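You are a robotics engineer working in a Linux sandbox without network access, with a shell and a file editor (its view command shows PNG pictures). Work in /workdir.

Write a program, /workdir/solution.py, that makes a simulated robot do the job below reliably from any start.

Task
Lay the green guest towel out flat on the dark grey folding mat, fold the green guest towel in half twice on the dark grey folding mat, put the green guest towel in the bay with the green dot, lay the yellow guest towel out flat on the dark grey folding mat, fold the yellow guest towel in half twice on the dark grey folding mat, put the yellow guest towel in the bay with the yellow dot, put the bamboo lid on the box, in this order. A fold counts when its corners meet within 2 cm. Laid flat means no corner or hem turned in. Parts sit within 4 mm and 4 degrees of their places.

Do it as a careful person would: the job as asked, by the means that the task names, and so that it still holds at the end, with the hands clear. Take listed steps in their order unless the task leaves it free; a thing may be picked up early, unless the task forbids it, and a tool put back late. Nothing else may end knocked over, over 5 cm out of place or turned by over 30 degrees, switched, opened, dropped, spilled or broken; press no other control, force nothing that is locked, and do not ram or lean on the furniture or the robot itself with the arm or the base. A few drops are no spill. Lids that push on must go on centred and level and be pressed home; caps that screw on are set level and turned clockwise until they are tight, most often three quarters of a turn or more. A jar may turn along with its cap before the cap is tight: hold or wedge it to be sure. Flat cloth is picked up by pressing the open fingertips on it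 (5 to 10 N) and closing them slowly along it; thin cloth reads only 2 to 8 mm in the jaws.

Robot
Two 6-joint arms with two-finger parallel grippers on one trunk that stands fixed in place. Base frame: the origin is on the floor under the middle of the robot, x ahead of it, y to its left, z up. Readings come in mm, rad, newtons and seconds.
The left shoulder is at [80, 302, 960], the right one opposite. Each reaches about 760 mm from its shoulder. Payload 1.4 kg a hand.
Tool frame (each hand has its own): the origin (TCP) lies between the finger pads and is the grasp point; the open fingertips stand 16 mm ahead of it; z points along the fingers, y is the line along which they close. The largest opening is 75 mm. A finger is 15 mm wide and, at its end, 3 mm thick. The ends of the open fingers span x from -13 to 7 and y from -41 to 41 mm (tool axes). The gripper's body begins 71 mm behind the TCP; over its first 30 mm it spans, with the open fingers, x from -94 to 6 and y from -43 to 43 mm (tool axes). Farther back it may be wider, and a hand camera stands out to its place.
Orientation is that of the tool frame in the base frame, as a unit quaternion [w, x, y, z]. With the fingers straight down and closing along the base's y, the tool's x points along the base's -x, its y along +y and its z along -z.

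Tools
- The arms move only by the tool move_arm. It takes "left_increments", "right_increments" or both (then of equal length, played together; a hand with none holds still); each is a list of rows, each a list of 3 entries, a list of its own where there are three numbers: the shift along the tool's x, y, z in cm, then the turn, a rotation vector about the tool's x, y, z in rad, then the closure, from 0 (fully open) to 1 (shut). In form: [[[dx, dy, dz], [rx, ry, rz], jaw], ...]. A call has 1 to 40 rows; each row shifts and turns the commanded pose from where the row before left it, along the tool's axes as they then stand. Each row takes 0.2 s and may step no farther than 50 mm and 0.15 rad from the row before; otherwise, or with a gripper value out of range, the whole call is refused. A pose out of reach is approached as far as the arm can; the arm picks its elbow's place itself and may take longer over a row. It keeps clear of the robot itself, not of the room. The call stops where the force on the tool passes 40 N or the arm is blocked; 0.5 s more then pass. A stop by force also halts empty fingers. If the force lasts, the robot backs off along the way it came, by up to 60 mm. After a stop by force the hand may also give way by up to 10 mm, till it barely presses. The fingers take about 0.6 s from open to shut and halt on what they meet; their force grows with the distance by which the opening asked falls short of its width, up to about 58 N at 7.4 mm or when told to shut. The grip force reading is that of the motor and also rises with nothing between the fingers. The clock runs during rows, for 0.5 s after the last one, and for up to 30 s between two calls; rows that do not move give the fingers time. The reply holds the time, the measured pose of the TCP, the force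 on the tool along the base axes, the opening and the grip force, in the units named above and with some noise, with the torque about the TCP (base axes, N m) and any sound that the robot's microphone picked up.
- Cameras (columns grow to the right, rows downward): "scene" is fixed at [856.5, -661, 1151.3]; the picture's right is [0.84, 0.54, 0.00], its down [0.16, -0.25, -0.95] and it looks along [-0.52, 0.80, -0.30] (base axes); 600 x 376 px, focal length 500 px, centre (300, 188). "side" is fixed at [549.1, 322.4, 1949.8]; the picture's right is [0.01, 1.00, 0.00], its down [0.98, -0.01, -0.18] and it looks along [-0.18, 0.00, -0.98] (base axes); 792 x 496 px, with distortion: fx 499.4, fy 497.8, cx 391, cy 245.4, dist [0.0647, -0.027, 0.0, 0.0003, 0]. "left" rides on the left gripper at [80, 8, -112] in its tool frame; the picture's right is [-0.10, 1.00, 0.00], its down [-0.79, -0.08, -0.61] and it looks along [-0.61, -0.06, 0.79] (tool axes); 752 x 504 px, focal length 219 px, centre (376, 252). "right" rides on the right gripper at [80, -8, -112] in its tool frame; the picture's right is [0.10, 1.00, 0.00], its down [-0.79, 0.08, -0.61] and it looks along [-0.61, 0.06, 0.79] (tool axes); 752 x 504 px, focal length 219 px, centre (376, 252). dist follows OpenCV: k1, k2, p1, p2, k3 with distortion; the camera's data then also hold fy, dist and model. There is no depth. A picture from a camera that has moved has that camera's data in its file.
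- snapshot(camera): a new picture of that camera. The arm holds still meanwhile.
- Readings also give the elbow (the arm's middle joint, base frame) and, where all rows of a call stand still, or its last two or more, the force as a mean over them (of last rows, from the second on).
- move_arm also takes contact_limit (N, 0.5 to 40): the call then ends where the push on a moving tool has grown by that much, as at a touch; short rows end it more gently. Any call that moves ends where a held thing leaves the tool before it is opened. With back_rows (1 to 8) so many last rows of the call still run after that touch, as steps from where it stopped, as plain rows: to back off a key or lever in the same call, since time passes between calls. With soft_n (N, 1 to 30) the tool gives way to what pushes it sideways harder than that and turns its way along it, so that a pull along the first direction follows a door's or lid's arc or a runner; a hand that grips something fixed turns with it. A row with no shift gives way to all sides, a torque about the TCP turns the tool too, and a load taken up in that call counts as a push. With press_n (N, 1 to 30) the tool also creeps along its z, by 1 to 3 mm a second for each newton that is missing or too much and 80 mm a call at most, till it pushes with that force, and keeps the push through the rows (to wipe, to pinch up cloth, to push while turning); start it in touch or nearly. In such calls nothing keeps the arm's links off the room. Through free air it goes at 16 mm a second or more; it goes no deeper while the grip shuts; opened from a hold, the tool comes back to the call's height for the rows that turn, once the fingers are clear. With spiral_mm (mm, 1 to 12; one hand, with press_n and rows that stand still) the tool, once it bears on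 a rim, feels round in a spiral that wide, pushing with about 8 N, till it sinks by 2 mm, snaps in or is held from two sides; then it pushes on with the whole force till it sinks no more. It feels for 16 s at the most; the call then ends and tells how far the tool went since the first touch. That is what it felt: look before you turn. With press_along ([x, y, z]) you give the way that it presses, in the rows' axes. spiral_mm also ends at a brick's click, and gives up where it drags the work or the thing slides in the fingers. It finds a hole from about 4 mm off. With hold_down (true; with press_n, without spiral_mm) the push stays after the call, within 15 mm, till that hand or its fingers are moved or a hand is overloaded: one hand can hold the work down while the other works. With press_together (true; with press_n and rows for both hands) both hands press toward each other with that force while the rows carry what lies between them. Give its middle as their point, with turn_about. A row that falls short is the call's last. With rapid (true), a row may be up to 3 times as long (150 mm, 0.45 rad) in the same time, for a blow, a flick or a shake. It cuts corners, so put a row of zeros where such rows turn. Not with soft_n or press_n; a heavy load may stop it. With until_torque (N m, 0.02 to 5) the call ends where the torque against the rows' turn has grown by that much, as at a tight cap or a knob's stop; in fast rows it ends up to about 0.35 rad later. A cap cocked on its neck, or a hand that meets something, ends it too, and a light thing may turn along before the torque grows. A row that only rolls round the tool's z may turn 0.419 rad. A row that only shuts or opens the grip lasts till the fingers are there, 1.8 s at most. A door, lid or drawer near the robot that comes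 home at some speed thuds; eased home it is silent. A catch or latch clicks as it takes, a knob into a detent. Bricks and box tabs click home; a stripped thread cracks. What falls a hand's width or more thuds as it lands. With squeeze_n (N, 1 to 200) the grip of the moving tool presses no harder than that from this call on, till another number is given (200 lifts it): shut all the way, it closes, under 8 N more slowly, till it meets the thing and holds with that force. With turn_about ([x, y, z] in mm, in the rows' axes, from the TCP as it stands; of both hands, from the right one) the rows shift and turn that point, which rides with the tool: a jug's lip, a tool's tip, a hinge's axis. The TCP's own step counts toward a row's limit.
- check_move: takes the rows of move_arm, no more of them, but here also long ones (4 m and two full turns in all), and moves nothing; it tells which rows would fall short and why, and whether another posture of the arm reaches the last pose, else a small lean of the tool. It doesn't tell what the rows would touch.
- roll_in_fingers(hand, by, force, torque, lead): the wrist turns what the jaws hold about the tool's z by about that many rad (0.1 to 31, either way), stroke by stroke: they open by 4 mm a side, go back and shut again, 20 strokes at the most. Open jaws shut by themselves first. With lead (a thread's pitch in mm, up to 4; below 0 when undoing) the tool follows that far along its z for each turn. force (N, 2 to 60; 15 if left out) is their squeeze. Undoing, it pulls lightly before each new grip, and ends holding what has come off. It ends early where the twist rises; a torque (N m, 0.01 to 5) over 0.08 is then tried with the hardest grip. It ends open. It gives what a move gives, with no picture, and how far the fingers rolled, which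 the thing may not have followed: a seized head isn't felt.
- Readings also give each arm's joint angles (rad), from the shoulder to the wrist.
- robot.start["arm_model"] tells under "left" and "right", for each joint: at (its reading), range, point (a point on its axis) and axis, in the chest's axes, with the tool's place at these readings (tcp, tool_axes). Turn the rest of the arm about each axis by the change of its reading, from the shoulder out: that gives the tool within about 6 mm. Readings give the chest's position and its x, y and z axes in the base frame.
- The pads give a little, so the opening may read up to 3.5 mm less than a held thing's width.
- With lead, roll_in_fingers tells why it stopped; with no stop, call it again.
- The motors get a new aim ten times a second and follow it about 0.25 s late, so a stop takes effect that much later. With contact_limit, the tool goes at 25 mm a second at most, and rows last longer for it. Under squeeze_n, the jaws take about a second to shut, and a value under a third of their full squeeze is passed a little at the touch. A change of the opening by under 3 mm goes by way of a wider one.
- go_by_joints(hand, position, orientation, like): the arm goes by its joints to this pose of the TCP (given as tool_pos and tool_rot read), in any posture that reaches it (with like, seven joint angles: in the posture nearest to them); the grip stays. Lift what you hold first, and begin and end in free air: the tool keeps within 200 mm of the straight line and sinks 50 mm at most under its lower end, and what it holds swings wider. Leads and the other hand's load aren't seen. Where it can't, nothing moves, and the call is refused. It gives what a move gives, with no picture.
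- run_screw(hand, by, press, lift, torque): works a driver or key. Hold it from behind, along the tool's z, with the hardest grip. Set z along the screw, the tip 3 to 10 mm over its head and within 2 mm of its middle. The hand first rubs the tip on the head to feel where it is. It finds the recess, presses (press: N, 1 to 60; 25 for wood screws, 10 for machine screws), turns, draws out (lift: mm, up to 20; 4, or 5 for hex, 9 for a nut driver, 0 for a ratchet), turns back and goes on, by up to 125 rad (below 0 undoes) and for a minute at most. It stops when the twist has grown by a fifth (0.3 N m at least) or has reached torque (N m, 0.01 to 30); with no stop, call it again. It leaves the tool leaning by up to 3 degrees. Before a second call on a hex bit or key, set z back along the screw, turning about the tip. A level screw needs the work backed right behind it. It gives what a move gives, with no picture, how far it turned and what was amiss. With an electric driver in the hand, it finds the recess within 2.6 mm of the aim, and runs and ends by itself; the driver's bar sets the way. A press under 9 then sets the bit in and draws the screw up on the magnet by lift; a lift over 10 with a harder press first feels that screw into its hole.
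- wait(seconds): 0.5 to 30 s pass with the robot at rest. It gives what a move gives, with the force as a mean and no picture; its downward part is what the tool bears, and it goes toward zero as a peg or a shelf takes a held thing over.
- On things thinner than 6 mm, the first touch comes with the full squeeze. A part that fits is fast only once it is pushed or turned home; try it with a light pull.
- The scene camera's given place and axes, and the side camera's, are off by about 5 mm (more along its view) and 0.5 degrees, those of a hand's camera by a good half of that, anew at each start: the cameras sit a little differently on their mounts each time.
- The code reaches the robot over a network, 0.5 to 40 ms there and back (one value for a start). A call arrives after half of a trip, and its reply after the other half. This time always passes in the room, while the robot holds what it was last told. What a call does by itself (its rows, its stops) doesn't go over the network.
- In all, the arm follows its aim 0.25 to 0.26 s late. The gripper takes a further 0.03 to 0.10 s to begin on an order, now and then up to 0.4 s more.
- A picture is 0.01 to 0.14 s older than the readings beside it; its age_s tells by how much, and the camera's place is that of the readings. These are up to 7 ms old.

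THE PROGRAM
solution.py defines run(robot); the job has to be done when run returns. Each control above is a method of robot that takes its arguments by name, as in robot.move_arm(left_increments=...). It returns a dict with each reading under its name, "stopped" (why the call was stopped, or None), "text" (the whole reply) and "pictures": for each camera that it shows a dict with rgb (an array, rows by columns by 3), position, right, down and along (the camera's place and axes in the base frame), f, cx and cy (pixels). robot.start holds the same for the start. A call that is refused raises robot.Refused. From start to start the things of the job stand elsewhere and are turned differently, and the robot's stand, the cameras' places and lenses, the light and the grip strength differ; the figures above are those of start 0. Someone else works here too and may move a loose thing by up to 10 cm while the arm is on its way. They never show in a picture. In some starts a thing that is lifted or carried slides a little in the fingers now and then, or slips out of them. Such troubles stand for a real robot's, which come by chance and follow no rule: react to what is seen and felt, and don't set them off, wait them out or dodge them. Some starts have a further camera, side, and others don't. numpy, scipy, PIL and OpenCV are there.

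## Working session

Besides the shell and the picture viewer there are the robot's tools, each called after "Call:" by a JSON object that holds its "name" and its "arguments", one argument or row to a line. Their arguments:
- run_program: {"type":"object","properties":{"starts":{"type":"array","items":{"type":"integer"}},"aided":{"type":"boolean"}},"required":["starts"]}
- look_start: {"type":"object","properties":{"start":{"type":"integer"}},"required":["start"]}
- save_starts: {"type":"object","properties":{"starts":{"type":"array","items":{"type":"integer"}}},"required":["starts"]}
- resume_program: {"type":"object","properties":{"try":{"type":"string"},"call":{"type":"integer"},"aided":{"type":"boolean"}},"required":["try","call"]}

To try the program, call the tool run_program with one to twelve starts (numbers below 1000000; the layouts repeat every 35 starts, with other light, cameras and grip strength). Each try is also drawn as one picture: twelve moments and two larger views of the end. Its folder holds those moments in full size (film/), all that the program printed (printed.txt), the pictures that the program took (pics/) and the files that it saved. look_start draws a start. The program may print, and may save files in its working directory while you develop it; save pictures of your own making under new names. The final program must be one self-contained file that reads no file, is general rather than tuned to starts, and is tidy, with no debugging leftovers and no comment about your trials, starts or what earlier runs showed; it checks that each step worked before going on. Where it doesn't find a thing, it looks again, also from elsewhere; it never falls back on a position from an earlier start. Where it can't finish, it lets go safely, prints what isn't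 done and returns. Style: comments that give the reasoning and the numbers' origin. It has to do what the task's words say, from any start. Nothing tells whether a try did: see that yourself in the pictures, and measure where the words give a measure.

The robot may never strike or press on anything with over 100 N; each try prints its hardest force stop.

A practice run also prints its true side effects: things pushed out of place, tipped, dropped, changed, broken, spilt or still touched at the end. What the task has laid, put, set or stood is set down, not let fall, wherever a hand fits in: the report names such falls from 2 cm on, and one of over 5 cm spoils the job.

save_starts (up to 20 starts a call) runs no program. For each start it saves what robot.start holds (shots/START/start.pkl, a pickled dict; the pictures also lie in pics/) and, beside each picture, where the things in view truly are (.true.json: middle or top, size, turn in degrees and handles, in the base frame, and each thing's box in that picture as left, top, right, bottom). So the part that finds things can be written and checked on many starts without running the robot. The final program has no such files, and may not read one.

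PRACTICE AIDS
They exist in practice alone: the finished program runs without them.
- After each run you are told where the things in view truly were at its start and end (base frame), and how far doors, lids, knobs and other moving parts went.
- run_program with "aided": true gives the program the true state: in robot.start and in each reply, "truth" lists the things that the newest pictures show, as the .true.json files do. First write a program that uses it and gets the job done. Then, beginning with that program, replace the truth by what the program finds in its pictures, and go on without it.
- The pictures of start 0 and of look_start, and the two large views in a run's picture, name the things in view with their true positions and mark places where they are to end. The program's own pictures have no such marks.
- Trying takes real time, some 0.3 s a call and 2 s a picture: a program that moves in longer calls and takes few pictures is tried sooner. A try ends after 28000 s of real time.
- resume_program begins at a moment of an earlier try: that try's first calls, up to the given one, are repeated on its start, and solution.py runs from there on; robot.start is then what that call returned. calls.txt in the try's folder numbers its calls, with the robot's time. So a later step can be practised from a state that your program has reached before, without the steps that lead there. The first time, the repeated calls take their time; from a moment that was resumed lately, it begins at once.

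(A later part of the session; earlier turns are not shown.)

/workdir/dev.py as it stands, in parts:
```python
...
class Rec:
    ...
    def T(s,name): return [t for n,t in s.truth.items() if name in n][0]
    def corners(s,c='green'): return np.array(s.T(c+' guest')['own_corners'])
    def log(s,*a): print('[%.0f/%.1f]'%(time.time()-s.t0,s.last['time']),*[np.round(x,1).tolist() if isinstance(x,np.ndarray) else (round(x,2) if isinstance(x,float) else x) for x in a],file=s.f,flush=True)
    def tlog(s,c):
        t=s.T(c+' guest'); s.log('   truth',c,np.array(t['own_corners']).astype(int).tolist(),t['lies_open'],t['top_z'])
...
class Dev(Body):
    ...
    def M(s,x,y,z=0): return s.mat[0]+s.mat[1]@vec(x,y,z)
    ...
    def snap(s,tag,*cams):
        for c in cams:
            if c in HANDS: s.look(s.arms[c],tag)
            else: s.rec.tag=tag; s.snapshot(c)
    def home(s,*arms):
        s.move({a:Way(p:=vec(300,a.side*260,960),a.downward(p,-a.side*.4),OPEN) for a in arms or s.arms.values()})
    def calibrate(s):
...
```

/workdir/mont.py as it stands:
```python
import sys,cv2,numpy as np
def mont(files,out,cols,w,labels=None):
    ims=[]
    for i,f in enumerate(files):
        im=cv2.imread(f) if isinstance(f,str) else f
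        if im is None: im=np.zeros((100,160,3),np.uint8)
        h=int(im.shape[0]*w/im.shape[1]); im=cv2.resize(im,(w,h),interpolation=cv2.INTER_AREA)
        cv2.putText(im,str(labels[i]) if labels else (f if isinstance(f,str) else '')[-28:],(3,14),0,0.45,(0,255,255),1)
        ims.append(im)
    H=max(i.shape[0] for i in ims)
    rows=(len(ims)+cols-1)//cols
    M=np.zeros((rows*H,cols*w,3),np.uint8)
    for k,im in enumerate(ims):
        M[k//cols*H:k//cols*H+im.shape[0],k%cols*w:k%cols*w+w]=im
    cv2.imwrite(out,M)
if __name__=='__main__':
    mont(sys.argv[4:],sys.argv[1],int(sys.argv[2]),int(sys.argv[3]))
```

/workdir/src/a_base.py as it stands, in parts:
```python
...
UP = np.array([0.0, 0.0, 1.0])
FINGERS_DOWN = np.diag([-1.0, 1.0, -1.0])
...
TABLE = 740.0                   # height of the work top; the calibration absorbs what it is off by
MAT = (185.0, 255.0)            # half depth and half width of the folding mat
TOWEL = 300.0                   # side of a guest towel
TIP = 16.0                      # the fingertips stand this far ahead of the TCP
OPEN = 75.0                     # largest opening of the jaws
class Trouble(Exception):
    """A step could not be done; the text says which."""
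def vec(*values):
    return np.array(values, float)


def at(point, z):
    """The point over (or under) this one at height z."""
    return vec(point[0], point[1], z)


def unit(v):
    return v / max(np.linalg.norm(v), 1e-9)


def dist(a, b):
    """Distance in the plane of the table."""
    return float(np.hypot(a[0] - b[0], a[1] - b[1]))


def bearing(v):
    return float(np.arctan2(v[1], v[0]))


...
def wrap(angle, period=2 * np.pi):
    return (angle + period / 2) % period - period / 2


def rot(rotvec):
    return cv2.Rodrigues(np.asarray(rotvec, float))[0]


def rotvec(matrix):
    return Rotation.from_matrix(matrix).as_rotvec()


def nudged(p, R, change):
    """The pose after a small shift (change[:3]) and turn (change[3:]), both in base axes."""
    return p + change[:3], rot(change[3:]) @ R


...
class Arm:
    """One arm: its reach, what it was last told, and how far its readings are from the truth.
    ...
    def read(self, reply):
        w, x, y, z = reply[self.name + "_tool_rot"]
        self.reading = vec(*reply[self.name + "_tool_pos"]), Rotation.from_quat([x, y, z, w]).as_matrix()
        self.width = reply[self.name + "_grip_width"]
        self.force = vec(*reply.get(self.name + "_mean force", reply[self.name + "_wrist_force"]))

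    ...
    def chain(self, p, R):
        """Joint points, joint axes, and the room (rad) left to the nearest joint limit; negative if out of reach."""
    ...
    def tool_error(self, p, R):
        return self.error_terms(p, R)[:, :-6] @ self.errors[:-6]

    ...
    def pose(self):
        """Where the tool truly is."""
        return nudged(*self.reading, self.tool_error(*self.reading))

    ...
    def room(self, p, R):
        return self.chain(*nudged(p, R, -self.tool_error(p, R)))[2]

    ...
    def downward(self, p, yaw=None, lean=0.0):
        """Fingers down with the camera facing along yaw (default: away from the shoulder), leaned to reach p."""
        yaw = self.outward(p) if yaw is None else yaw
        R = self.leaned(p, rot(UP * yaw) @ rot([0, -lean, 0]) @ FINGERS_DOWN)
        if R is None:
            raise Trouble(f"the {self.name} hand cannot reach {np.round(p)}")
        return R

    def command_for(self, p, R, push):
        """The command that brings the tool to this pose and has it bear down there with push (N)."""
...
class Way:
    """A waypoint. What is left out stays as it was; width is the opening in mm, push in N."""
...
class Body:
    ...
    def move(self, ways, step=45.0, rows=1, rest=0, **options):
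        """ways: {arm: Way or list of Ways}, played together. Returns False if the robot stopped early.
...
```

```bash
cd /workdir; cat $(ls -d runs/* | tail -1)/log.txt | cut -c1-170
```

```text
[4/1.4] cal left 156 [-1.7, 3.4, 6.7] [-1.7, 3.4, 6.7]
[6/1.4] cal right 166 [1.3, 1.0, 1.4] [1.3, 1.0, 1.4]
[12/4.1] cal left 126 [3.5, 3.6, -0.6] [3.8, 9.8, 4.1]
[13/4.1] cal right 94 [1.5, -2.5, -1.2] [2.8, -1.8, -0.6]
[21/7.8] cal left 109 [-2.6, -4.3, -2.8] [0.8, 4.1, -1.7]
[23/7.8] cal right 85 [-1.0, 0.2, -0.0] [1.2, -1.2, -1.8]
[26/10.3] cal left 139 [1.4, 1.3, -0.7] [1.3, 5.3, -4.1]
[27/10.3] cal right 187 [0.3, -0.6, 0.1] [1.9, -1.3, -1.8]
[30/12.2] #13 L 5 [297, 258, 958] F [-1.4, 1.3, -1.8] w 75.0 0.0 R 5 [298, -260, 959] F [1.4, 1.1, 1.2] w 75.0 0.1
[31/13.5] #14 L 4 [266, 201, 816] F [-0.1, -0.4, 1.4] w 49.9 0.0
[33/15.0] #15 L 5 [265, 200, 759] F [-0.1, 0.5, 0.7] w 49.9 0.2
[34/16.5] #16 L 5 [266, 200, 756] F [-0.5, -0.4, 3.4] w 49.9 0.0
[34/16.5] push 0 true-goal [-0.0, -0.1, 2.8] [-0.1, -0.2, 0.4] cmd-read [0.1, 0.1, -2.9]
[35/18.1] #17 L 5 [266, 200, 755] F [-0.2, -0.2, 7.8] w 49.9 0.1
[35/18.1] push 4 true-goal [0.1, -0.0, 2.4] [0.0, -0.2, 0.4] cmd-read [-1.3, 0.6, -5.7]
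[37/19.6] #18 L 5 [266, 200, 755] F [1.0, -0.5, 11.6] w 49.9 0.0
[37/19.6] push 8 true-goal [0.1, -0.4, 2.2] [0.0, -0.2, 0.4] cmd-read [-2.6, 1.5, -8.7]
[39/21.1] #19 L 5 [266, 200, 754] F [-0.2, -0.6, 16.7] w 49.9 0.0
[39/21.1] push 14 true-goal [0.2, -0.2, 1.6] [0.1, -0.0, 0.4] cmd-read [-4.6, 2.2, -12.8]
[41/22.6] #20 L 5 [266, 200, 756] F [-0.3, -0.8, 3.8] w 49.9 0.1
[41/22.6] push 0 true-goal [0.2, -0.1, 3.0] [0.1, -0.0, 0.4] cmd-read [-0.1, 0.1, -3.0]
[42/23.7] #21 L 2 [264, 202, 832] F [-0.6, -1.6, -1.8] w 49.9 0.1
[43/25.0] #22 L 4 [298, 259, 958] F [-2.5, 0.3, -1.8] w 75.0 0.0
[45/26.9] #23 L 7 [265, -3, 815] F [-1.1, 1.5, 0.2] w 49.9 0.0
[46/28.5] #24 L 5 [269, -6, 761] F [-0.6, 0.3, 0.9] w 49.9 0.0
[48/30.0] #25 L 5 [269, -6, 759] F [-0.0, 0.1, 2.8] w 49.9 0.1
[48/30.0] push 0 true-goal [0.4, -1.8, 3.4] [-0.4, -0.1, 0.0] cmd-read [-0.3, 1.8, -3.5]
[49/31.5] #26 L 5 [269, -6, 758] F [-0.4, 0.4, 6.7] w 49.9 0.1
[49/31.5] push 4 true-goal [0.3, -1.6, 2.9] [-0.3, -0.0, -0.1] cmd-read [-2.3, 8.1, -11.2]
[50/32.5] #27 L 5 [268, -6, 758] F [-0.3, 0.2, 8.7] w 49.9 0.0 left hand out of reach, approached as far as the arm can: row 2 (row 2: the arm would meet the robot's body
[50/33.4] #28 L 2 [269, -6, 758] F [-0.8, 0.5, 8.3] w 49.9 0.0
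[50/33.4] push 8 true-goal [0.1, -1.5, 2.5] [-0.3, -0.0, -0.1] cmd-read [0.0, 0.0, 0.0]
[51/34.1] #29 L 5 [269, -6, 758] F [-0.9, 0.5, 7.8] w 49.9 0.0 left hand out of reach, approached as far as the arm can: row 1 (row 1: the arm would meet the robot's body
[51/35.0] #30 L 2 [269, -6, 758] F [-0.2, 0.3, 8.3] w 49.9 0.0
[51/35.0] push 14 true-goal [0.1, -1.5, 2.5] [-0.3, -0.0, -0.1] cmd-read [0.0, 0.0, 0.0]
[52/36.6] #31 L 5 [269, -6, 758] F [-1.0, 0.7, 8.8] w 49.9 0.1
[52/36.6] push 0 true-goal [0.2, -1.4, 2.4] [-0.3, -0.0, -0.1] cmd-read [-0.1, 1.4, -2.4]
[54/37.5] #32 L 2 [263, 6, 820] F [-0.4, 0.4, -1.3] w 49.9 0.0
[55/39.4] #33 L 7 [298, 261, 952] F [-1.2, -0.3, -0.3] w 75.0 0.1
[56/41.8] #34 R 9 [559, -25, 820] F [-2.6, -2.0, 1.1] w 49.9 0.1
[58/43.3] #35 R 5 [560, -25, 766] F [0.3, 0.3, 0.5] w 49.9 0.0
[59/44.8] #36 R 5 [560, -25, 762] F [-0.0, -0.1, 0.4] w 49.9 0.0
[59/44.8] push 0 true-goal [2.1, 0.1, 4.2] [0.2, -0.3, -0.1] cmd-read [-2.1, -0.1, -4.2]
[61/46.4] #37 R 5 [558, -25, 760] F [0.5, -0.2, 5.0] w 49.9 0.1
[61/46.4] push 4 true-goal [0.9, -0.6, 1.7] [0.2, -0.1, -0.1] cmd-read [-15.6, -7.5, -23.5]
[62/47.9] #38 R 5 [558, -26, 758] F [-0.2, -0.0, 9.4] w 49.9 0.2
[62/47.9] push 8 true-goal [0.6, -1.3, 0.3] [-0.0, 0.3, -0.2] cmd-read [-30.1, -15.0, -43.7]
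[64/49.4] #39 R 5 [557, -26, 756] F [-2.3, -1.8, 16.6] w 49.9 0.0
[64/49.4] push 14 true-goal [-0.1, -1.0, -1.6] [-0.7, 1.5, -0.1] cmd-read [-51.5, -27.4, -74.4]
[66/50.9] #40 R 5 [559, -25, 761] F [-0.8, -0.4, 0.3] w 49.9 0.1
[66/50.9] push 0 true-goal [1.1, -0.3, 2.8] [0.2, -0.3, -0.1] cmd-read [-1.1, 0.3, -2.8]
[66/51.9] #41 R 2 [556, -26, 834] F [-3.1, -2.9, -1.3] w 49.9 0.0
[68/54.2] #42 R 9 [296, -258, 962] F [2.9, 1.2, 1.4] w 74.7 0.1
[70/55.9] #43 R 6 [253, -52, 816] F [-0.8, -1.9, 0.5] w 49.6 0.1
[71/57.5] #44 R 5 [254, -50, 762] F [0.2, -0.2, 0.5] w 49.6 0.1
[72/59.0] #45 R 5 [254, -50, 758] F [-0.0, -0.0, 0.6] w 49.6 0.0
[72/59.0] push 0 true-goal [0.2, 0.5, 1.6] [0.3, 0.2, -0.1] cmd-read [-0.2, -0.4, -1.6]
[72/59.9] #46 R 5 [254, -50, 757] F [0.2, -0.1, 2.3] w 49.6 0.2 right hand out of reach, approached as far as the arm can: row 2 (row 2: the arm would meet the robot's bo
[73/60.9] #47 R 2 [254, -50, 757] F [0.4, 0.1, 2.2] w 49.6 0.0
[73/60.9] push 4 true-goal [0.6, 0.2, 0.3] [0.1, -0.2, -0.1] cmd-read [0.0, 0.0, 0.0]
[74/61.6] #48 R 5 [254, -50, 757] F [0.7, 0.1, 1.4] w 49.6 0.0 right hand out of reach, approached as far as the arm can: row 1 (row 1: the arm would meet the robot's bod
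[74/62.5] #49 R 2 [254, -50, 757] F [0.4, 0.4, 2.0] w 49.6 0.1
[74/62.5] push 8 true-goal [0.5, 0.2, 0.3] [0.1, -0.2, -0.1] cmd-read [0.0, 0.0, 0.0]
[75/63.2] #50 R 5 [254, -50, 757] F [-0.2, 0.0, 2.2] w 49.6 0.1 right hand out of reach, approached as far as the arm can: row 1 (row 1: the arm would meet the robot's bo
[76/64.2] #51 R 2 [254, -50, 757] F [0.2, -0.0, 1.8] w 49.6 0.1
[76/64.2] push 14 true-goal [0.5, 0.2, 0.3] [0.1, -0.2, -0.1] cmd-read [0.0, 0.0, 0.0]
[77/65.7] #52 R 5 [254, -50, 757] F [0.6, 0.0, 1.9] w 49.6 0.0
[77/65.7] push 0 true-goal [0.5, 0.2, 0.3] [0.1, -0.2, -0.1] cmd-read [-0.5, -0.2, -0.3]
[78/66.6] #53 R 2 [253, -52, 832] F [0.5, -0.1, -2.0] w 49.6 0.0
[79/68.3] #54 R 6 [296, -259, 956] F [-2.8, -0.6, -1.1] w 74.7 0.1
```

```bash
cd /workdir; cat >> dev.py <<'E'
    def tip(s,xy,R,z=0): return at(xy,TABLE+2+z)-R[:,2]*TIP
    def level(s,a,xy,yaw,lean=0):
        """fingers level, closing across yaw"""
        for l in np.arange(lean,.8,.025):
            R=rot(UP*yaw)@rot([0,-l,0])@FINGERS_DOWN
            if all(a.room(s.tip(xy,R,z),R)>.12 for z in (0,30)): return R
        raise Trouble(f'no level pose {a.name} {xy} {yaw}')
    def pinch(s,G,width=55,push=7,above=70,rows=6,z=0):
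        """G: arm -> (xy,R)"""
        s.move({a:Way(s.tip(xy,R,above),R,width) for a,(xy,R) in G.items()})
        s.move({a:[Way(s.tip(xy,R,12+z)),Way(s.tip(xy,R,z),push=push)] for a,(xy,R) in G.items()},step=25,rows=2)
        s.move({a:Way(s.tip(xy,R,z-.3),width=0) for a,(xy,R) in G.items()},rows=rows,rest=2)
        s.move({a:Way(s.tip(xy,R,10+z),push=0) for a,(xy,R) in G.items()},rows=2)
def startno(): return int(os.getcwd().split('start')[-1].split('_')[0])
E
cat > solution.py <<'E'
import sys,re; sys.path.insert(0,'/workdir')
from dev import *
def rows(a,poses):
    p,R=a.command; out=[]
    for p1,R1 in poses:
        out.append([list(R.T@(p1-p)/10),list(rotvec(R.T@R1)),0.3]); p,R=p1,R1
    return out
def run(robot):
    d=Dev(robot); d.rec.quiet=True; d.calibrate(); d.home(); d.rec.quiet=False
    if startno()==2:
        a=d.left
        for y,z in ((120,758),(0,758),(120,850),(120,950)):
          for yaw in (0,-.5,-1,-1.57,-2.1,.7):
            for lean in (0,-.3,.3):
                R=rot(UP*yaw)@rot([0,-lean,0])@FINGERS_DOWN
                xs=np.arange(330,135,-5)
                t=robot.check_move(left_increments=rows(a,[(vec(x,y,z),R) for x in xs]))['text']
                m=re.search(r'\(row (\d+): (.*)',t)
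                print(y,z,yaw,lean,(xs[int(m[1])-1],m[2][:60]) if m else t,file=open('beam.txt','a'))
        for name,yl,yr,dv in [('side',0,0,(0,1)),('toe',-.6,.6,(0,1)),('face',-1.57,1.57,(0,1)),('out',.5,-.5,(0,1)),('Lnear',-1.57,1.57,(-1,0)),('Lnear',-.7,.7,(-1,0)),('Lnear',0,0,(-1,0)),('Lnear',-1.57,0,(-1,0))]:
            xs=np.arange(260,65,-5); c=vec(380,0,760); dv=vec(*dv,0)
            t=robot.check_move(left_increments=rows(d.left,[(c+dv*x/2,rot(UP*yl)@FINGERS_DOWN) for x in xs]),right_increments=rows(d.right,[(c-dv*x/2,rot(UP*yr)@FINGERS_DOWN) for x in xs]))['text']
            m=re.search(r'\(row (\d+): (.*)',t)
            print(name,yl,yr,(xs[int(m[1])-1],m[2][:60]) if m else t,file=open('beam.txt','a'))
    a=d.right
    c=d.rec.corners('yellow')[3]; m=np.array(d.rec.T('yellow guest')['centre'])
    u=unit(at(m-c,0)); p=c+u*33
    R=d.level(a,p,bearing(-u))
    d.pinch({a:(p,R)})
    q=at(d.M(0,-130),1190)
    d.move({a:[Way(at(p,850)),Way(at(q,1000),a.downward(at(q,1000),.7)),Way(q,a.downward(q,.7))]},rest=3)
    p=vec(d.mat[0][0]-80,200,1000); d.move({d.left:Way(p,d.left.downward(p,-1.3,.5))})
    d.snap('hang','left','scene','right'); d.rec.tlog('yellow')
    q=at(d.M(60,-150),1150); e=at(d.M(-120,30),775)
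    d.home(d.left)
    d.move({a:[Way(q,a.downward(q,.7)),Way(at(q,1120)),Way(e,a.downward(e,.7))]},step=30,rest=1)
    d.snap('laid','left','right','side'); d.rec.tlog('yellow')
E
```

```text
(no output)
```

Call:
{"name": "run_program", "arguments": {
  "starts": [2,8,17],
  "aided": true
}}

```text
start 2: the program ran to its end; ended at 34 s after 107 calls; force stops 0; side effects: towel yellow is still touched; picture: runs/009_start2/film.png
truly, at the start (base frame, mm): green guest towel middle [463.0, 152.0, 756.0], its own corners [[463.0, 207.0, 743.0], [392.0, 158.0, 743.0], [470.0, 22.0, 747.0], [580.0, 229.0, 777.0]], 44% lying open; dark grey folding mat top [415.0, 5.0, 740.0], turned -90.0 degrees; bay with the green dot top [335.0, 365.0, 746.0], turned -90.0 degrees; yellow guest towel middle [385.0, -138.0, 754.0], its own corners [[426.0, -129.0, 743.0], [338.0, -201.0, 743.0], [366.0, -108.0, 772.0], [508.0, -44.0, 743.0]], 49% lying open; bay with the yellow dot top [505.0, 365.0, 746.0], turned -90.0 degrees; bamboo lid middle [404.0, -323.0, 758.0], turned -85.0 degrees; bamboo towel box middle [420.0, 365.0, 767.0], turned -90.0 degrees
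truly, at the end (base frame, mm): green guest towel middle [463.0, 152.0, 756.0], its own corners [[463.0, 207.0, 743.0], [392.0, 158.0, 743.0], [470.0, 22.0, 747.0], [580.0, 229.0, 777.0]], 44% lying open; dark grey folding mat top [415.0, 5.0, 740.0], turned -90.0 degrees; bay with the green dot top [335.0, 365.0, 746.0], turned -90.0 degrees; yellow guest towel middle [351.0, -64.0, 756.0], its own corners [[390.0, -51.0, 743.0], [387.0, -148.0, 747.0], [427.0, -18.0, 743.0], [323.0, 55.0, 772.0]], 35% lying open; bay with the yellow dot top [505.0, 365.0, 746.0], turned -90.0 degrees; bamboo lid middle [404.0, -323.0, 758.0], turned -85.0 degrees; bamboo towel box middle [420.0, 365.0, 767.0], turned -90.0 degrees; red t-shirt middle [430.0, 628.0, 770.0], its own corners (two of the hem, then the upper outer ends) [[383.0, 793.0, 750.0], [447.0, 708.0, 810.0], [558.0, 671.0, 751.0], [331.0, 721.0, 782.0]], the middle of its top edge [493.0, 478.0, 752.0], 19% lying open

start 8: the program ran to its end; ended at 38 s after 27 calls; force stops 0; side effects: towel yellow is still touched; picture: runs/009_start8/film.png
truly, at the start (base frame, mm): green guest towel middle [409.0, 117.0, 757.0], its own corners [[423.0, 169.0, 743.0], [339.0, 143.0, 743.0], [382.0, -5.0, 744.0], [535.0, 167.0, 779.0]], 41% lying open; dark grey folding mat top [415.0, -45.0, 740.0], turned -90.0 degrees; bay with the green dot top [335.0, 315.0, 746.0], turned -90.0 degrees; yellow guest towel middle [390.0, -196.0, 757.0], its own corners [[433.0, -192.0, 743.0], [335.0, -252.0, 744.0], [368.0, -185.0, 768.0], [504.0, -112.0, 743.0]], 41% lying open; bay with the yellow dot top [505.0, 315.0, 746.0], turned -90.0 degrees; bamboo lid middle [431.0, -405.0, 758.0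], turned -90.0 degrees; bamboo towel box middle [420.0, 315.0, 767.0], turned -90.0 degrees
truly, at the end (base frame, mm): green guest towel middle [409.0, 117.0, 757.0], its own corners [[423.0, 169.0, 743.0], [339.0, 143.0, 743.0], [382.0, -5.0, 744.0], [535.0, 167.0, 779.0]], 41% lying open; dark grey folding mat top [415.0, -45.0, 740.0], turned -90.0 degrees; bay with the green dot top [335.0, 315.0, 746.0], turned -90.0 degrees; yellow guest towel middle [334.0, -96.0, 756.0], its own corners [[433.0, -123.0, 743.0], [361.0, -154.0, 743.0], [403.0, -138.0, 743.0], [332.0, -4.0, 764.0]], 32% lying open; bay with the yellow dot top [505.0, 315.0, 746.0], turned -90.0 degrees; bamboo lid middle [431.0, -405.0, 758.0], turned -90.0 degrees; bamboo towel box middle [420.0, 315.0, 767.0], turned -90.0 degrees; red t-shirt middle [430.0, 578.0, 770.0], its own corners (two of the hem, then the upper outer ends) [[383.0, 743.0, 750.0], [447.0, 658.0, 810.0], [558.0, 621.0, 751.0], [331.0, 671.0, 782.0]], the middle of its top edge [493.0, 428.0, 752.0], 19% lying open

start 17: the program ran to its end; ended at 33 s after 27 calls; force stops 0; side effects: towel yellow is still touched; picture: runs/009_start17/film.png
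truly, at the start (base frame, mm): green guest towel middle [416.0, 131.0, 757.0], its own corners [[420.0, 181.0, 743.0], [345.0, 143.0, 743.0], [408.0, 9.0, 744.0], [537.0, 198.0, 774.0]], 42% lying open; dark grey folding mat top [415.0, -45.0, 740.0], turned -90.0 degrees; bay with the green dot top [335.0, 315.0, 746.0], turned -90.0 degrees; yellow guest towel middle [394.0, -178.0, 756.0], its own corners [[425.0, -160.0, 743.0], [358.0, -239.0, 743.0], [393.0, -113.0, 770.0], [520.0, -107.0, 743.0]], 43% lying open; bay with the yellow dot top [505.0, 315.0, 746.0], turned -90.0 degrees; bamboo lid middle [436.0, -383.0, 758.0], turned -88.0 degrees; bamboo towel box middle [420.0, 315.0, 767.0], turned -90.0 degrees
truly, at the end (base frame, mm): green guest towel middle [416.0, 131.0, 757.0], its own corners [[420.0, 181.0, 743.0], [345.0, 143.0, 743.0], [408.0, 9.0, 744.0], [537.0, 198.0, 774.0]], 42% lying open; dark grey folding mat top [415.0, -45.0, 740.0], turned -90.0 degrees; bay with the green dot top [335.0, 315.0, 746.0], turned -90.0 degrees; yellow guest towel middle [365.0, -114.0, 758.0], its own corners [[372.0, -101.0, 743.0], [376.0, -230.0, 743.0], [344.0, -41.0, 743.0], [328.0, 3.0, 776.0]], 34% lying open; bay with the yellow dot top [505.0, 315.0, 746.0], turned -90.0 degrees; bamboo lid middle [436.0, -383.0, 758.0], turned -88.0 degrees; bamboo towel box middle [420.0, 315.0, 767.0], turned -90.0 degrees; red t-shirt middle [430.0, 578.0, 770.0], its own corners (two of the hem, then the upper outer ends) [[383.0, 743.0, 750.0], [447.0, 658.0, 810.0], [558.0, 621.0, 751.0], [331.0, 671.0, 782.0]], the middle of its top edge [493.0, 428.0, 752.0], 19% lying open
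```

```bash
cd /workdir; cat > show.py <<'E'
import sys,glob,re
from mont import mont
n=sys.argv[1]
if n=='last': n=sorted(glob.glob('runs/*'))[-1][5:8]
fs=[f for run in sorted(glob.glob('runs/'+n+('' if 'start' in n else '*'))) for f in sorted(glob.glob(run+'/s[0-9]*.png')) if re.search(sys.argv[4] if len(sys.argv)>4 else '.',f.split('/')[-1]) and '_cal_' not in f]
mont(fs,'view/a.png',int(sys.argv[2]),int(sys.argv[3]),[f.split('start')[-1][:-4] for f in fs])
E
for r in runs/009*; do grep -v ' cal ' $r/log.txt | cut -c1-170; done; python3 show.py last 6 326; awk '{printf "%s %s %s %s %s%s | ", $1,$2,$3,$4,$5,(/body/?"B":"?"); if (NR%6==0) print ""}' runs/009_start2/beam.txt | sed 's/np.int64//g' | head -12; tail -8 runs/009_start2/beam.txt
```

```text
[20/14.5] #14 R 6 [488, -121, 833] F [-6.8, -1.9, -1.2] w 54.9 0.1
[22/16.0] #15 R 5 [488, -119, 758] F [0.0, 0.2, 6.4] w 54.9 0.0
[32/19.7] #16 R 8 [487, -118, 759] F [-0.1, 0.0, 5.5] w 4.2 59.0
[36/20.6] #17 R 2 [486, -119, 770] F [-1.2, -0.4, -1.6] w 4.2 59.1
[47/24.0] #18 R 14 [407, -175, 1195] F [-0.5, -1.1, -2.0] w 4.2 59.0
[52/26.1] #19 L 8 [334, 205, 994] F [-1.9, -0.5, -1.5] w 75.0 0.0
[56/26.1]    truth yellow [[427, -155, 972], [362, -200, 861], [476, -181, 965], [430, -154, 1204]] 0.19 1204.0
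[62/28.6] #23 L 8 [300, 264, 963] F [2.2, -1.3, 0.8] w 75.0 0.1
[78/33.1] #24 R 20 [295, -10, 784] F [0.5, 0.2, 0.3] w 4.0 58.8
[83/33.1]    truth yellow [[372, -101, 743], [376, -230, 743], [344, -41, 743], [328, 3, 776]] 0.34 786.0
[62/16.0] #14 R 7 [480, -63, 831] F [-7.3, -3.5, 0.0] w 54.9 0.2
[63/17.6] #15 R 5 [479, -62, 759] F [4.1, 2.6, 8.3] w 54.9 0.1
[70/20.3] #16 R 8 [477, -62, 759] F [-0.1, 0.0, 7.5] w 4.0 54.9
[74/21.2] #17 R 2 [477, -64, 764] F [1.5, 0.1, -1.2] w 4.0 55.2
[84/24.6] #18 R 14 [410, -124, 1189] F [-0.3, -0.3, -0.9] w 4.0 55.1
[91/26.7] #19 L 8 [332, 197, 1000] F [-0.6, -0.8, -1.0] w 75.0 0.0
[94/26.7]    truth yellow [[453, -89, 970], [368, -160, 856], [491, -95, 971], [427, -103, 1204]] 0.2 1204.0
[101/29.3] #23 L 8 [300, 258, 959] F [2.0, -1.2, 0.6] w 75.0 0.1
[117/33.8] #24 R 20 [295, 39, 779] F [0.3, -1.7, 0.8] w 4.0 54.9
[124/33.8]    truth yellow [[390, -51, 743], [387, -148, 747], [427, -18, 743], [323, 55, 772]] 0.35 789.0
[21/14.3] #14 R 6 [471, -132, 831] F [-5.0, -2.4, -0.1] w 55.4 0.2
[23/15.8] #15 R 5 [474, -129, 760] F [3.4, 0.6, 8.1] w 55.2 0.1
[46/23.9] #16 R 8 [470, -124, 760] F [-0.2, 0.4, 7.6] w 7.6 5.7
[51/25.3] #17 R 2 [470, -128, 765] F [0.0, 0.7, -0.8] w 4.6 52.8
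[64/28.7] #18 R 14 [414, -176, 1183] F [0.4, 0.0, -0.2] w 4.4 52.7
[71/30.8] #19 L 8 [338, 199, 1000] F [-3.3, 0.3, -2.7] w 75.0 0.0
[75/30.8]    truth yellow [[477, -165, 1008], [356, -178, 877], [435, -210, 971], [444, -156, 1202]] 0.19 1202.0
[81/33.4] #23 L 8 [302, 260, 962] F [-3.1, 0.2, -1.6] w 75.0 0.1
[96/37.9] #24 R 20 [294, -18, 777] F [-0.1, -1.1, 0.4] w 4.4 52.5
[103/37.9]    truth yellow [[433, -123, 743], [361, -154, 743], [403, -138, 743], [332, -4, 764]] 0.32 783.0
120 758 0 0 ((165),B | 120 758 0 -0.3 ((155),B | 120 758 0 0.3 ((295),B | 120 758 -0.5 0 ((195),B | 120 758 -0.5 -0.3 ((180),B | 120 758 -0.5 0.3 ((275),B | 
120 758 -1 0 ((215),B | 120 758 -1 -0.3 ((205),B | 120 758 -1 0.3 ((230),B | 120 758 -1.57 0 ((220),B | 120 758 -1.57 -0.3 ((220),B | 120 758 -1.57 0.3 ((220),B | 
120 758 -2.1 0 ((260),B | 120 758 -2.1 -0.3 ((265),B | 120 758 -2.1 0.3 ((250),B | 120 758 0.7 0 ((200),B | 120 758 0.7 -0.3 ((190),B | 120 758 0.7 0.3 ((270),B | 
0 758 0 0 ((165),B | 0 758 0 -0.3 ((155),B | 0 758 0 0.3 ((295),B | 0 758 -0.5 0 ((195),B | 0 758 -0.5 -0.3 ((180),B | 0 758 -0.5 0.3 ((275),B | 
0 758 -1 0 ((215),B | 0 758 -1 -0.3 ((205),B | 0 758 -1 0.3 ((230),B | 0 758 -1.57 0 ((220),B | 0 758 -1.57 -0.3 ((220),B | 0 758 -1.57 0.3 ((220),B | 
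0 758 -2.1 0 ((260),B | 0 758 -2.1 -0.3 ((265),B | 0 758 -2.1 0.3 ((250),B | 0 758 0.7 0 ((200),B | 0 758 0.7 -0.3 ((190),B | 0 758 0.7 0.3 ((270),B | 
120 850 0 0 ((165),B | 120 850 0 -0.3 ((170),B | 120 850 0 0.3 ((170),B | 120 850 -0.5 0 ((185),B | 120 850 -0.5 -0.3 ((190),B | 120 850 -0.5 0.3 ((190),B | 
120 850 -1 0 ((200),B | 120 850 -1 -0.3 ((200),B | 120 850 -1 0.3 ((200),B | 120 850 -1.57 0 ((205),B | 120 850 -1.57 -0.3 ((205),B | 120 850 -1.57 0.3 ((205),B | 
120 850 -2.1 0 ((210),B | 120 850 -2.1 -0.3 ((220),B | 120 850 -2.1 0.3 ((205),B | 120 850 0.7 0 ((190),B | 120 850 0.7 -0.3 ((195),B | 120 850 0.7 0.3 ((195),B | 
120 950 0 0 every? | 120 950 0 -0.3 ((330),? | 120 950 0 0.3 every? | 120 950 -0.5 0 every? | 120 950 -0.5 -0.3 ((330),? | 120 950 -0.5 0.3 every? | 
120 950 -1 0 every? | 120 950 -1 -0.3 ((330),? | 120 950 -1 0.3 every? | 120 950 -1.57 0 every? | 120 950 -1.57 -0.3 every? | 120 950 -1.57 0.3 every? | 
120 950 -2.1 0 every? | 120 950 -2.1 -0.3 every? | 120 950 -2.1 0.3 every? | 120 950 0.7 0 every? | 120 950 0.7 -0.3 every? | 120 950 0.7 0.3 every? | 
side 0 0 every row is in reach
toe -0.6 0.6 every row is in reach
face -1.57 1.57 every row is in reach
out 0.5 -0.5 every row is in reach
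Lnear -1.57 1.57 (np.int64(260), 'the arm would meet the other arm; short by 33.0 mm and 0.122')
Lnear -0.7 0.7 (np.int64(260), 'the arm would meet the other arm; short by 13.0 mm and 0.017')
Lnear 0 0 (np.int64(240), 'the arm would meet the other arm; short by 4.0 mm and 0.0 ra')
Lnear -1.57 0 (np.int64(260), 'the arm would meet the other arm; short by 34.0 mm and 0.122')
```

View /workdir/view/a.png

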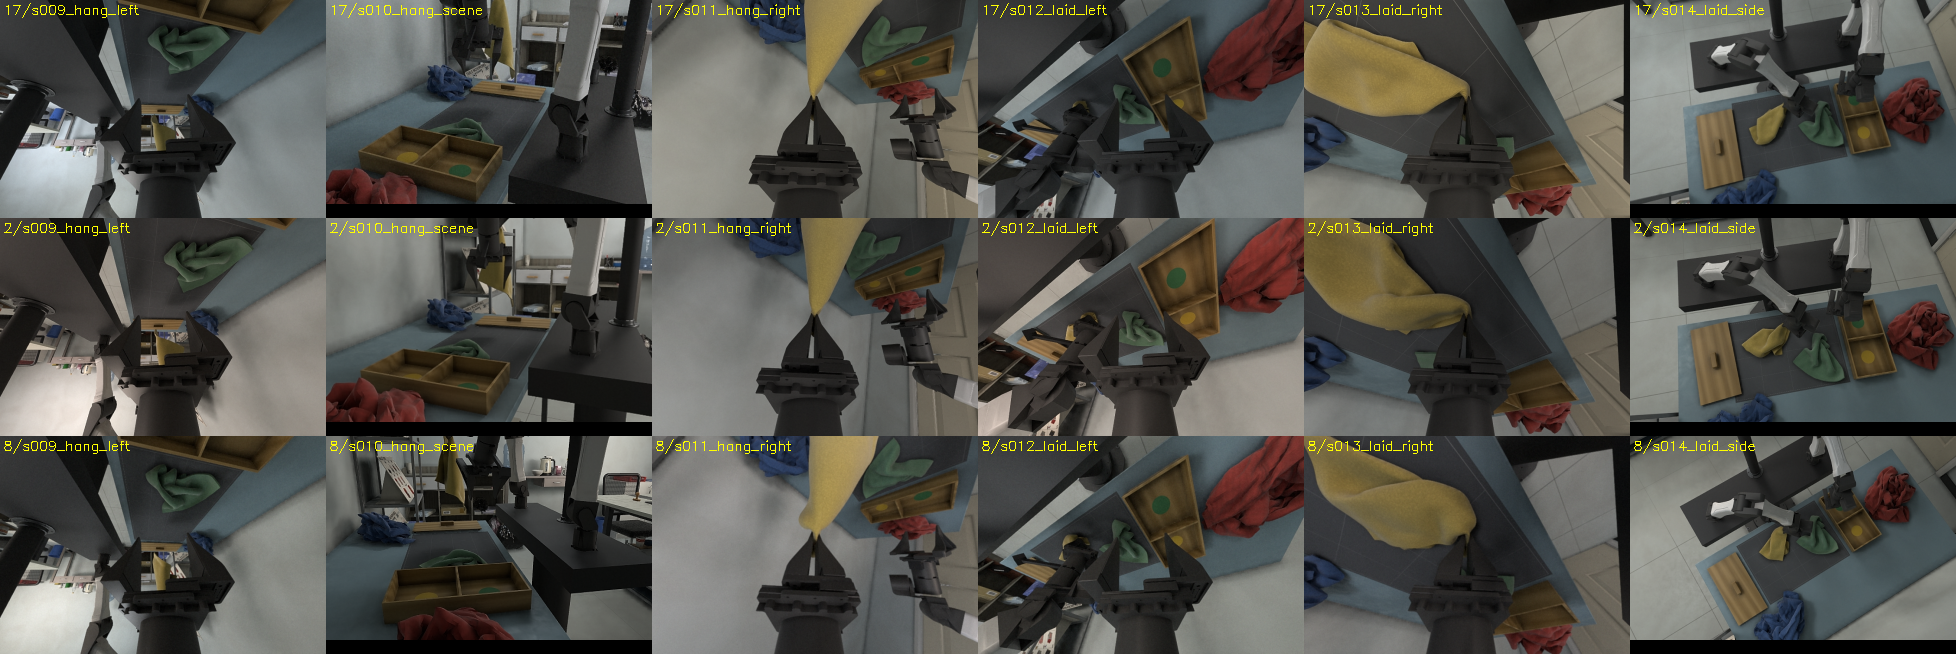

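```bash
cd /workdir; sed -i 's/^TOWEL = 300.0 /TOWEL = 250.0 /; s/^TIP = 16.0  /TIP = 18.0  /' src/a_base.py; sed -i 's/# the fingertips stand this far ahead of the TCP/# the TCP stands this far over a surface that the fingertips touch/' src/a_base.py
cat > src/c_clear.py <<'E'


# ---------------------------------------------------------------------------------------------
# Clearance
# ---------------------------------------------------------------------------------------------

BEAM_FRONT, BEAM_TOP = 170.0, 866.0       # the robot's own beam with its margin, as check_move reports it


class Block:
    """An upright block on the table: middle, turn, half sizes, and the height of its top."""

    def __init__(self, middle, yaw, half, top):
        self.p, self.R, self.half, self.top = at(middle, TABLE), rot(UP * yaw), vec(*half), top

    def local(self, points):
        return (points - self.p) @ self.R

    def point(self, x, y, z=0.0):
        return self.p + self.R @ vec(x, y, z)

    def gap(self, points):
        """Distance from the nearest of the points; negative inside."""
        over = np.c_[np.abs(self.local(points)[:, :2]) - self.half, points[:, 2] - self.top]
        return float((np.linalg.norm(np.maximum(over, 0), axis=1) + np.minimum(over.max(1), 0)).min())


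def hand_points(p, R, width):
    """Points on the outside of the fingers, the gripper's body and the camera."""
    t = np.linspace(0, 1, 7)[:, None]
    wedge = np.vstack([(1 - t) * (x0, 3, 16) + t * (x1, 24, -60) for x0, x1 in ((7, 7), (-3, -44), (-13, -94))])
    wedge[:, 1] += width / 2
    camera = Arm.CAMERA + vec((20, 0, 0), (0, 25, 0), (0, -25, 0), (-35, 0, 0))
    return np.vstack([wedge, wedge * (1, -1, 1), camera]) @ R.T + p


def arm_balls(arm, p, R):
    """The hand, wrist and forearm as a row of balls: their middles and radii."""
    elbow, hinge, wrist = arm.chain(p, R)[0][2:5]
    hand = vec((-3, 0, 0), (-20, 0, -35), (-15, 20, -75), (-15, -20, -75), (-68, 20, -75), (-68, -20, -75),
               (-44, 0, -125), (30, 0, -112), Arm.CAMERA) @ R.T + p
    forearm = [hinge + (elbow - hinge) * t for t in (0, 0.3, 0.6)]
    return np.vstack([hand, wrist, forearm]), vec(25, 38, 38, 38, 38, 38, 38, 15, 25, 48, 48, 40, 40)


def arms_gap(first, second):
    """Free distance between two sets of balls."""
    return float((np.linalg.norm(first[0][:, None] - second[0], axis=2) - first[1][:, None] - second[1]).min())


def clears_beam(p, R, width):
    points = hand_points(p, R, width)
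    return not ((points[:, 0] < BEAM_FRONT) & (points[:, 2] < BEAM_TOP)).any()


def touching(spot, R, height=0.0):
    """The TCP's place when the fingertips are this high over a spot of the table."""
    return at(spot, TABLE + height) - R[:, 2] * TIP


def level_pose(arm, spot, yaw, blocks, width, push=8.0, height=0.0, lean=0.0):
    """A pose with both fingertips on the table at spot and the camera facing along yaw.

    The hand leans about the closing line only, which keeps the tips level, and as near to lean as reach,
    the beam and the blocks allow. Past 0.75 rad the camera would come down on the table. Returns the
    orientation and its lean, or None.
    """
    upright = rot(UP * yaw)
    error = arm.tool_error(touching(spot, upright @ FINGERS_DOWN), upright @ FINGERS_DOWN)
    for angle in sorted(np.arange(-0.45, 0.76, 0.05), key=lambda a: abs(a - lean)):
        R = upright @ rot([0, -angle, 0]) @ FINGERS_DOWN
        p = touching(spot, R, height)
        if all(arm.chain(*nudged(p + UP * rise, R, -error))[2] > 0.1 for rise in (0, 25)):
            points = hand_points(p, R, width)
            if all(block.gap(points) > 4 for block in blocks) and clears_beam(*arm.command_for(p, R, push), width):
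                return R, angle
    return None
E
python3 - <<'E'
s=open('/workdir/dev.py').read()
a=s.index('    def tip('); b=s.index('    def pinch(')
s=s[:a]+'''    def tip(s,xy,R,z=0): return touching(xy,R,z)
    def blocks(s):
        b=s.rec.T('towel box'); l=s.rec.T('lid')
        return [Block(b['centre'],np.radians(b['yaw']+90),(173,88),795),Block(l['centre'],np.radians(l['yaw']+90),(173,88),758)]
    def level(s,a,xy,yaw,lean=0,width=55,slack=1.0):
        best=None
        for dy in np.arange(-slack,slack+.01,.1):
            for fl in (0,np.pi):
                r=level_pose(a,xy,yaw+dy+fl,s.blocks(),width,lean=lean)
                if r and (best is None or abs(dy)+abs(r[1]-lean)<best[0]): best=(abs(dy)+abs(r[1]-lean),r[0],wrap(yaw+dy+fl),r[1])
        s.log('level',a.name,xy,'yaw',yaw,'->',best[2],best[3])
        return best[1]
'''+s[b:]
open('/workdir/dev.py','w').write(s)
E
cat > solution.py <<'E'
import sys,re; sys.path.insert(0,'/workdir')
from dev import *
def run(robot):
    d=Dev(robot); d.rec.quiet=True; d.calibrate(); d.home(); d.rec.quiet=False
    L,Rt=d.left,d.right
    C=d.rec.corners('green'); m=np.array(d.rec.T('green guest')['centre'])
    e=unit(at(C[3]-C[2],0)); n=vec(-e[1],e[0],0); n*=np.sign(n@(m-C[2]))
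    pl=C[3]+unit(n-e)*35; pr=C[2]+unit(n+e)*35
    G={L:(pl,d.level(L,pl,bearing(e-n))),Rt:(pr,d.level(Rt,pr,bearing(-n-e)))}
    d.log('gap',arms_gap(*[arm_balls(a,touching(p,R),R) for a,(p,R) in G.items()]))
    d.pinch(G); d.snap('pinch','left','right'); d.rec.tlog('green')
    d.move({a:Way(a.goal[0]+UP*80) for a in G})
    def both(u,z,sep=165,yaw=.6):
        return {a:Way(p:=d.M(u,105+a.side*sep/2,z),a.downward(p,a.side*yaw)) for a in G}
    d.move(both(0,300),rest=2); d.rec.tlog('green')
    for sep in (175,190,205):
        d.move(both(0,300,sep),rest=3); d.log('sep',sep,dist(L.pose[0],Rt.pose[0]))
    d.move(both(0,300,185),rest=1)
    d.snap('hang','left','side'); d.rec.tlog('green')
    way=1 if startno() in (2,4) else -1
    P=[both(u*way,z,185) for u,z in [(-150,290),(-125,240),(-60,130),(40,60),(105,30)]]
    d.move({a:[w[a] for w in P] for a in G},step=30,rest=1)
    d.snap('laid','left'); d.rec.tlog('green')
    d.move({a:Way(width=45) for a in G},rest=1)
    d.move({a:Way(a.goal[0]+UP*70) for a in G})
    d.home(); d.snap('flat','left','right','side'); d.rec.tlog('green')
E
```

```text
(no output)
```

Call:
{"name": "run_program", "arguments": {
  "starts": [2,4,17,24],
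  "aided": true
}}

```text
start 2: the program ran to its end; ended at 45 s after 35 calls; force stops 0; side effects: none; picture: runs/010_start2/film.png
truly, at the start (base frame, mm): green guest towel middle [463.0, 152.0, 756.0], its own corners [[463.0, 207.0, 743.0], [392.0, 158.0, 743.0], [470.0, 22.0, 747.0], [580.0, 229.0, 777.0]], 44% lying open; dark grey folding mat top [415.0, 5.0, 740.0], turned -90.0 degrees; bay with the green dot top [335.0, 365.0, 746.0], turned -90.0 degrees; yellow guest towel middle [385.0, -138.0, 754.0], its own corners [[426.0, -129.0, 743.0], [338.0, -201.0, 743.0], [366.0, -108.0, 772.0], [508.0, -44.0, 743.0]], 49% lying open; bay with the yellow dot top [505.0, 365.0, 746.0], turned -90.0 degrees; bamboo lid middle [404.0, -323.0, 758.0], turned -85.0 degrees; bamboo towel box middle [420.0, 365.0, 767.0], turned -90.0 degrees
truly, at the end (base frame, mm): green guest towel middle [439.0, 126.0, 746.0], its own corners [[346.0, 263.0, 743.0], [305.0, 12.0, 743.0], [541.0, -5.0, 745.0], [549.0, 246.0, 744.0]], 88% lying open; dark grey folding mat top [415.0, 5.0, 740.0], turned -90.0 degrees; bay with the green dot top [335.0, 365.0, 746.0], turned -90.0 degrees; yellow guest towel middle [385.0, -138.0, 754.0], its own corners [[426.0, -129.0, 743.0], [338.0, -201.0, 743.0], [366.0, -108.0, 772.0], [508.0, -44.0, 743.0]], 49% lying open; bay with the yellow dot top [505.0, 365.0, 746.0], turned -90.0 degrees; bamboo lid middle [404.0, -323.0, 758.0], turned -85.0 degrees; bamboo towel box middle [420.0, 365.0, 767.0], turned -90.0 degrees; red t-shirt middle [430.0, 628.0, 770.0], its own corners (two of the hem, then the upper outer ends) [[383.0, 793.0, 750.0], [447.0, 708.0, 810.0], [558.0, 671.0, 751.0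], [331.0, 721.0, 782.0]], the middle of its top edge [493.0, 478.0, 752.0], 19% lying open

start 4: the program ran to its end; ended at 47 s after 35 calls; force stops 0; side effects: none; picture: runs/010_start4/film.png
truly, at the start (base frame, mm): green guest towel middle [502.0, 49.0, 758.0], its own corners [[503.0, 100.0, 743.0], [428.0, 60.0, 743.0], [496.0, -73.0, 746.0], [626.0, 117.0, 773.0]], 43% lying open; dark grey folding mat top [465.0, -95.0, 740.0], turned -90.0 degrees; bay with the green dot top [385.0, 265.0, 746.0], turned -90.0 degrees; yellow guest towel middle [462.0, -227.0, 755.0], its own corners [[508.0, -221.0, 743.0], [415.0, -284.0, 743.0], [446.0, -203.0, 771.0], [586.0, -138.0, 743.0]], 47% lying open; bay with the yellow dot top [555.0, 265.0, 746.0], turned -90.0 degrees; bamboo lid middle [440.0, -446.0, 758.0], turned -90.0 degrees; bamboo towel box middle [470.0, 265.0, 767.0], turned -90.0 degrees
truly, at the end (base frame, mm): green guest towel middle [484.0, 20.0, 745.0], its own corners [[376.0, 154.0, 743.0], [356.0, -101.0, 743.0], [596.0, -109.0, 745.0], [588.0, 142.0, 749.0]], 89% lying open; dark grey folding mat top [465.0, -95.0, 740.0], turned -90.0 degrees; bay with the green dot top [385.0, 265.0, 746.0], turned -90.0 degrees; yellow guest towel middle [462.0, -227.0, 755.0], its own corners [[508.0, -221.0, 743.0], [415.0, -284.0, 743.0], [446.0, -203.0, 771.0], [586.0, -138.0, 743.0]], 47% lying open; bay with the yellow dot top [555.0, 265.0, 746.0], turned -90.0 degrees; bamboo lid middle [440.0, -446.0, 758.0], turned -90.0 degrees; bamboo towel box middle [470.0, 265.0, 767.0], turned -90.0 degrees; red t-shirt middle [480.0, 528.0, 770.0], its own corners (two of the hem, then the upper outer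 ends) [[432.0, 693.0, 750.0], [497.0, 608.0, 810.0], [608.0, 571.0, 751.0], [381.0, 621.0, 782.0]], the middle of its top edge [543.0, 378.0, 752.0], 19% lying open

start 17: the program ran to its end; ended at 45 s after 42 calls; force stops 0; side effects: none; picture: runs/010_start17/film.png
truly, at the start (base frame, mm): green guest towel middle [416.0, 131.0, 757.0], its own corners [[420.0, 181.0, 743.0], [345.0, 143.0, 743.0], [408.0, 9.0, 744.0], [537.0, 198.0, 774.0]], 42% lying open; dark grey folding mat top [415.0, -45.0, 740.0], turned -90.0 degrees; bay with the green dot top [335.0, 315.0, 746.0], turned -90.0 degrees; yellow guest towel middle [394.0, -178.0, 756.0], its own corners [[425.0, -160.0, 743.0], [358.0, -239.0, 743.0], [393.0, -113.0, 770.0], [520.0, -107.0, 743.0]], 43% lying open; bay with the yellow dot top [505.0, 315.0, 746.0], turned -90.0 degrees; bamboo lid middle [436.0, -383.0, 758.0], turned -88.0 degrees; bamboo towel box middle [420.0, 315.0, 767.0], turned -90.0 degrees
truly, at the end (base frame, mm): green guest towel middle [396.0, 130.0, 755.0], its own corners [[415.0, 186.0, 743.0], [324.0, 161.0, 743.0], [386.0, 3.0, 743.0], [533.0, 190.0, 767.0]], 49% lying open; dark grey folding mat top [415.0, -45.0, 740.0], turned -90.0 degrees; bay with the green dot top [335.0, 315.0, 746.0], turned -90.0 degrees; yellow guest towel middle [394.0, -178.0, 756.0], its own corners [[425.0, -160.0, 743.0], [358.0, -239.0, 743.0], [393.0, -113.0, 770.0], [520.0, -107.0, 743.0]], 43% lying open; bay with the yellow dot top [505.0, 315.0, 746.0], turned -90.0 degrees; bamboo lid middle [436.0, -383.0, 758.0], turned -88.0 degrees; bamboo towel box middle [420.0, 315.0, 767.0], turned -90.0 degrees; red t-shirt middle [430.0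, 578.0, 770.0], its own corners (two of the hem, then the upper outer ends) [[383.0, 743.0, 750.0], [447.0, 658.0, 810.0], [558.0, 621.0, 751.0], [331.0, 671.0, 782.0]], the middle of its top edge [493.0, 428.0, 752.0], 19% lying open

start 24: the program crashed; ended at 13 s after 13 calls; force stops 0; side effects: none; picture: runs/010_start24/film.png
truly, at the start (base frame, mm): green guest towel middle [544.0, 17.0, 759.0], its own corners [[536.0, 76.0, 743.0], [471.0, 21.0, 743.0], [553.0, -100.0, 743.0], [643.0, 99.0, 779.0]], 40% lying open; dark grey folding mat top [465.0, -145.0, 740.0], turned -90.0 degrees; bay with the green dot top [385.0, 215.0, 746.0], turned -90.0 degrees; yellow guest towel middle [427.0, -282.0, 754.0], its own corners [[472.0, -280.0, 743.0], [375.0, -340.0, 743.0], [416.0, -246.0, 769.0], [556.0, -195.0, 743.0]], 49% lying open; bay with the yellow dot top [555.0, 215.0, 746.0], turned -90.0 degrees; bamboo lid middle [449.0, -477.0, 758.0], turned -86.0 degrees; bamboo towel box middle [470.0, 215.0, 767.0], turned -90.0 degrees
truly, at the end (base frame, mm): green guest towel middle [544.0, 17.0, 759.0], its own corners [[536.0, 76.0, 743.0], [471.0, 21.0, 743.0], [553.0, -100.0, 743.0], [643.0, 99.0, 779.0]], 40% lying open; dark grey folding mat top [465.0, -145.0, 740.0], turned -90.0 degrees; bay with the green dot top [385.0, 215.0, 746.0], turned -90.0 degrees; yellow guest towel middle [427.0, -282.0, 754.0], its own corners [[472.0, -280.0, 743.0], [375.0, -340.0, 743.0], [416.0, -246.0, 769.0], [556.0, -195.0, 743.0]], 49% lying open; bay with the yellow dot top [555.0, 215.0, 746.0], turned -90.0 degrees; bamboo lid middle [449.0, -477.0, 758.0], turned -86.0 degrees; bamboo towel box middle [470.0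, 215.0, 767.0], turned -90.0 degrees; red t-shirt middle [480.0, 478.0, 770.0], its own corners (two of the hem, then the upper outer ends) [[432.0, 643.0, 750.0], [497.0, 558.0, 810.0], [608.0, 521.0, 751.0], [381.0, 571.0, 782.0]], the middle of its top edge [543.0, 328.0, 752.0], 19% lying open
Traceback (most recent call last):
  File "solution.py", line 9, in run
    G={L:(pl,d.level(L,pl,bearing(e-n))),Rt:(pr,d.level(Rt,pr,bearing(-n-e)))}
             ~~~~~~~^^^^^^^^^^^^^^^^^^^
  File "/workdir/dev.py", line 72, in level
    s.log('level',a.name,xy,'yaw',yaw,'->',best[2],best[3])
                                           ~~~~^^^
TypeError: 'NoneType' object is not subscriptable
```

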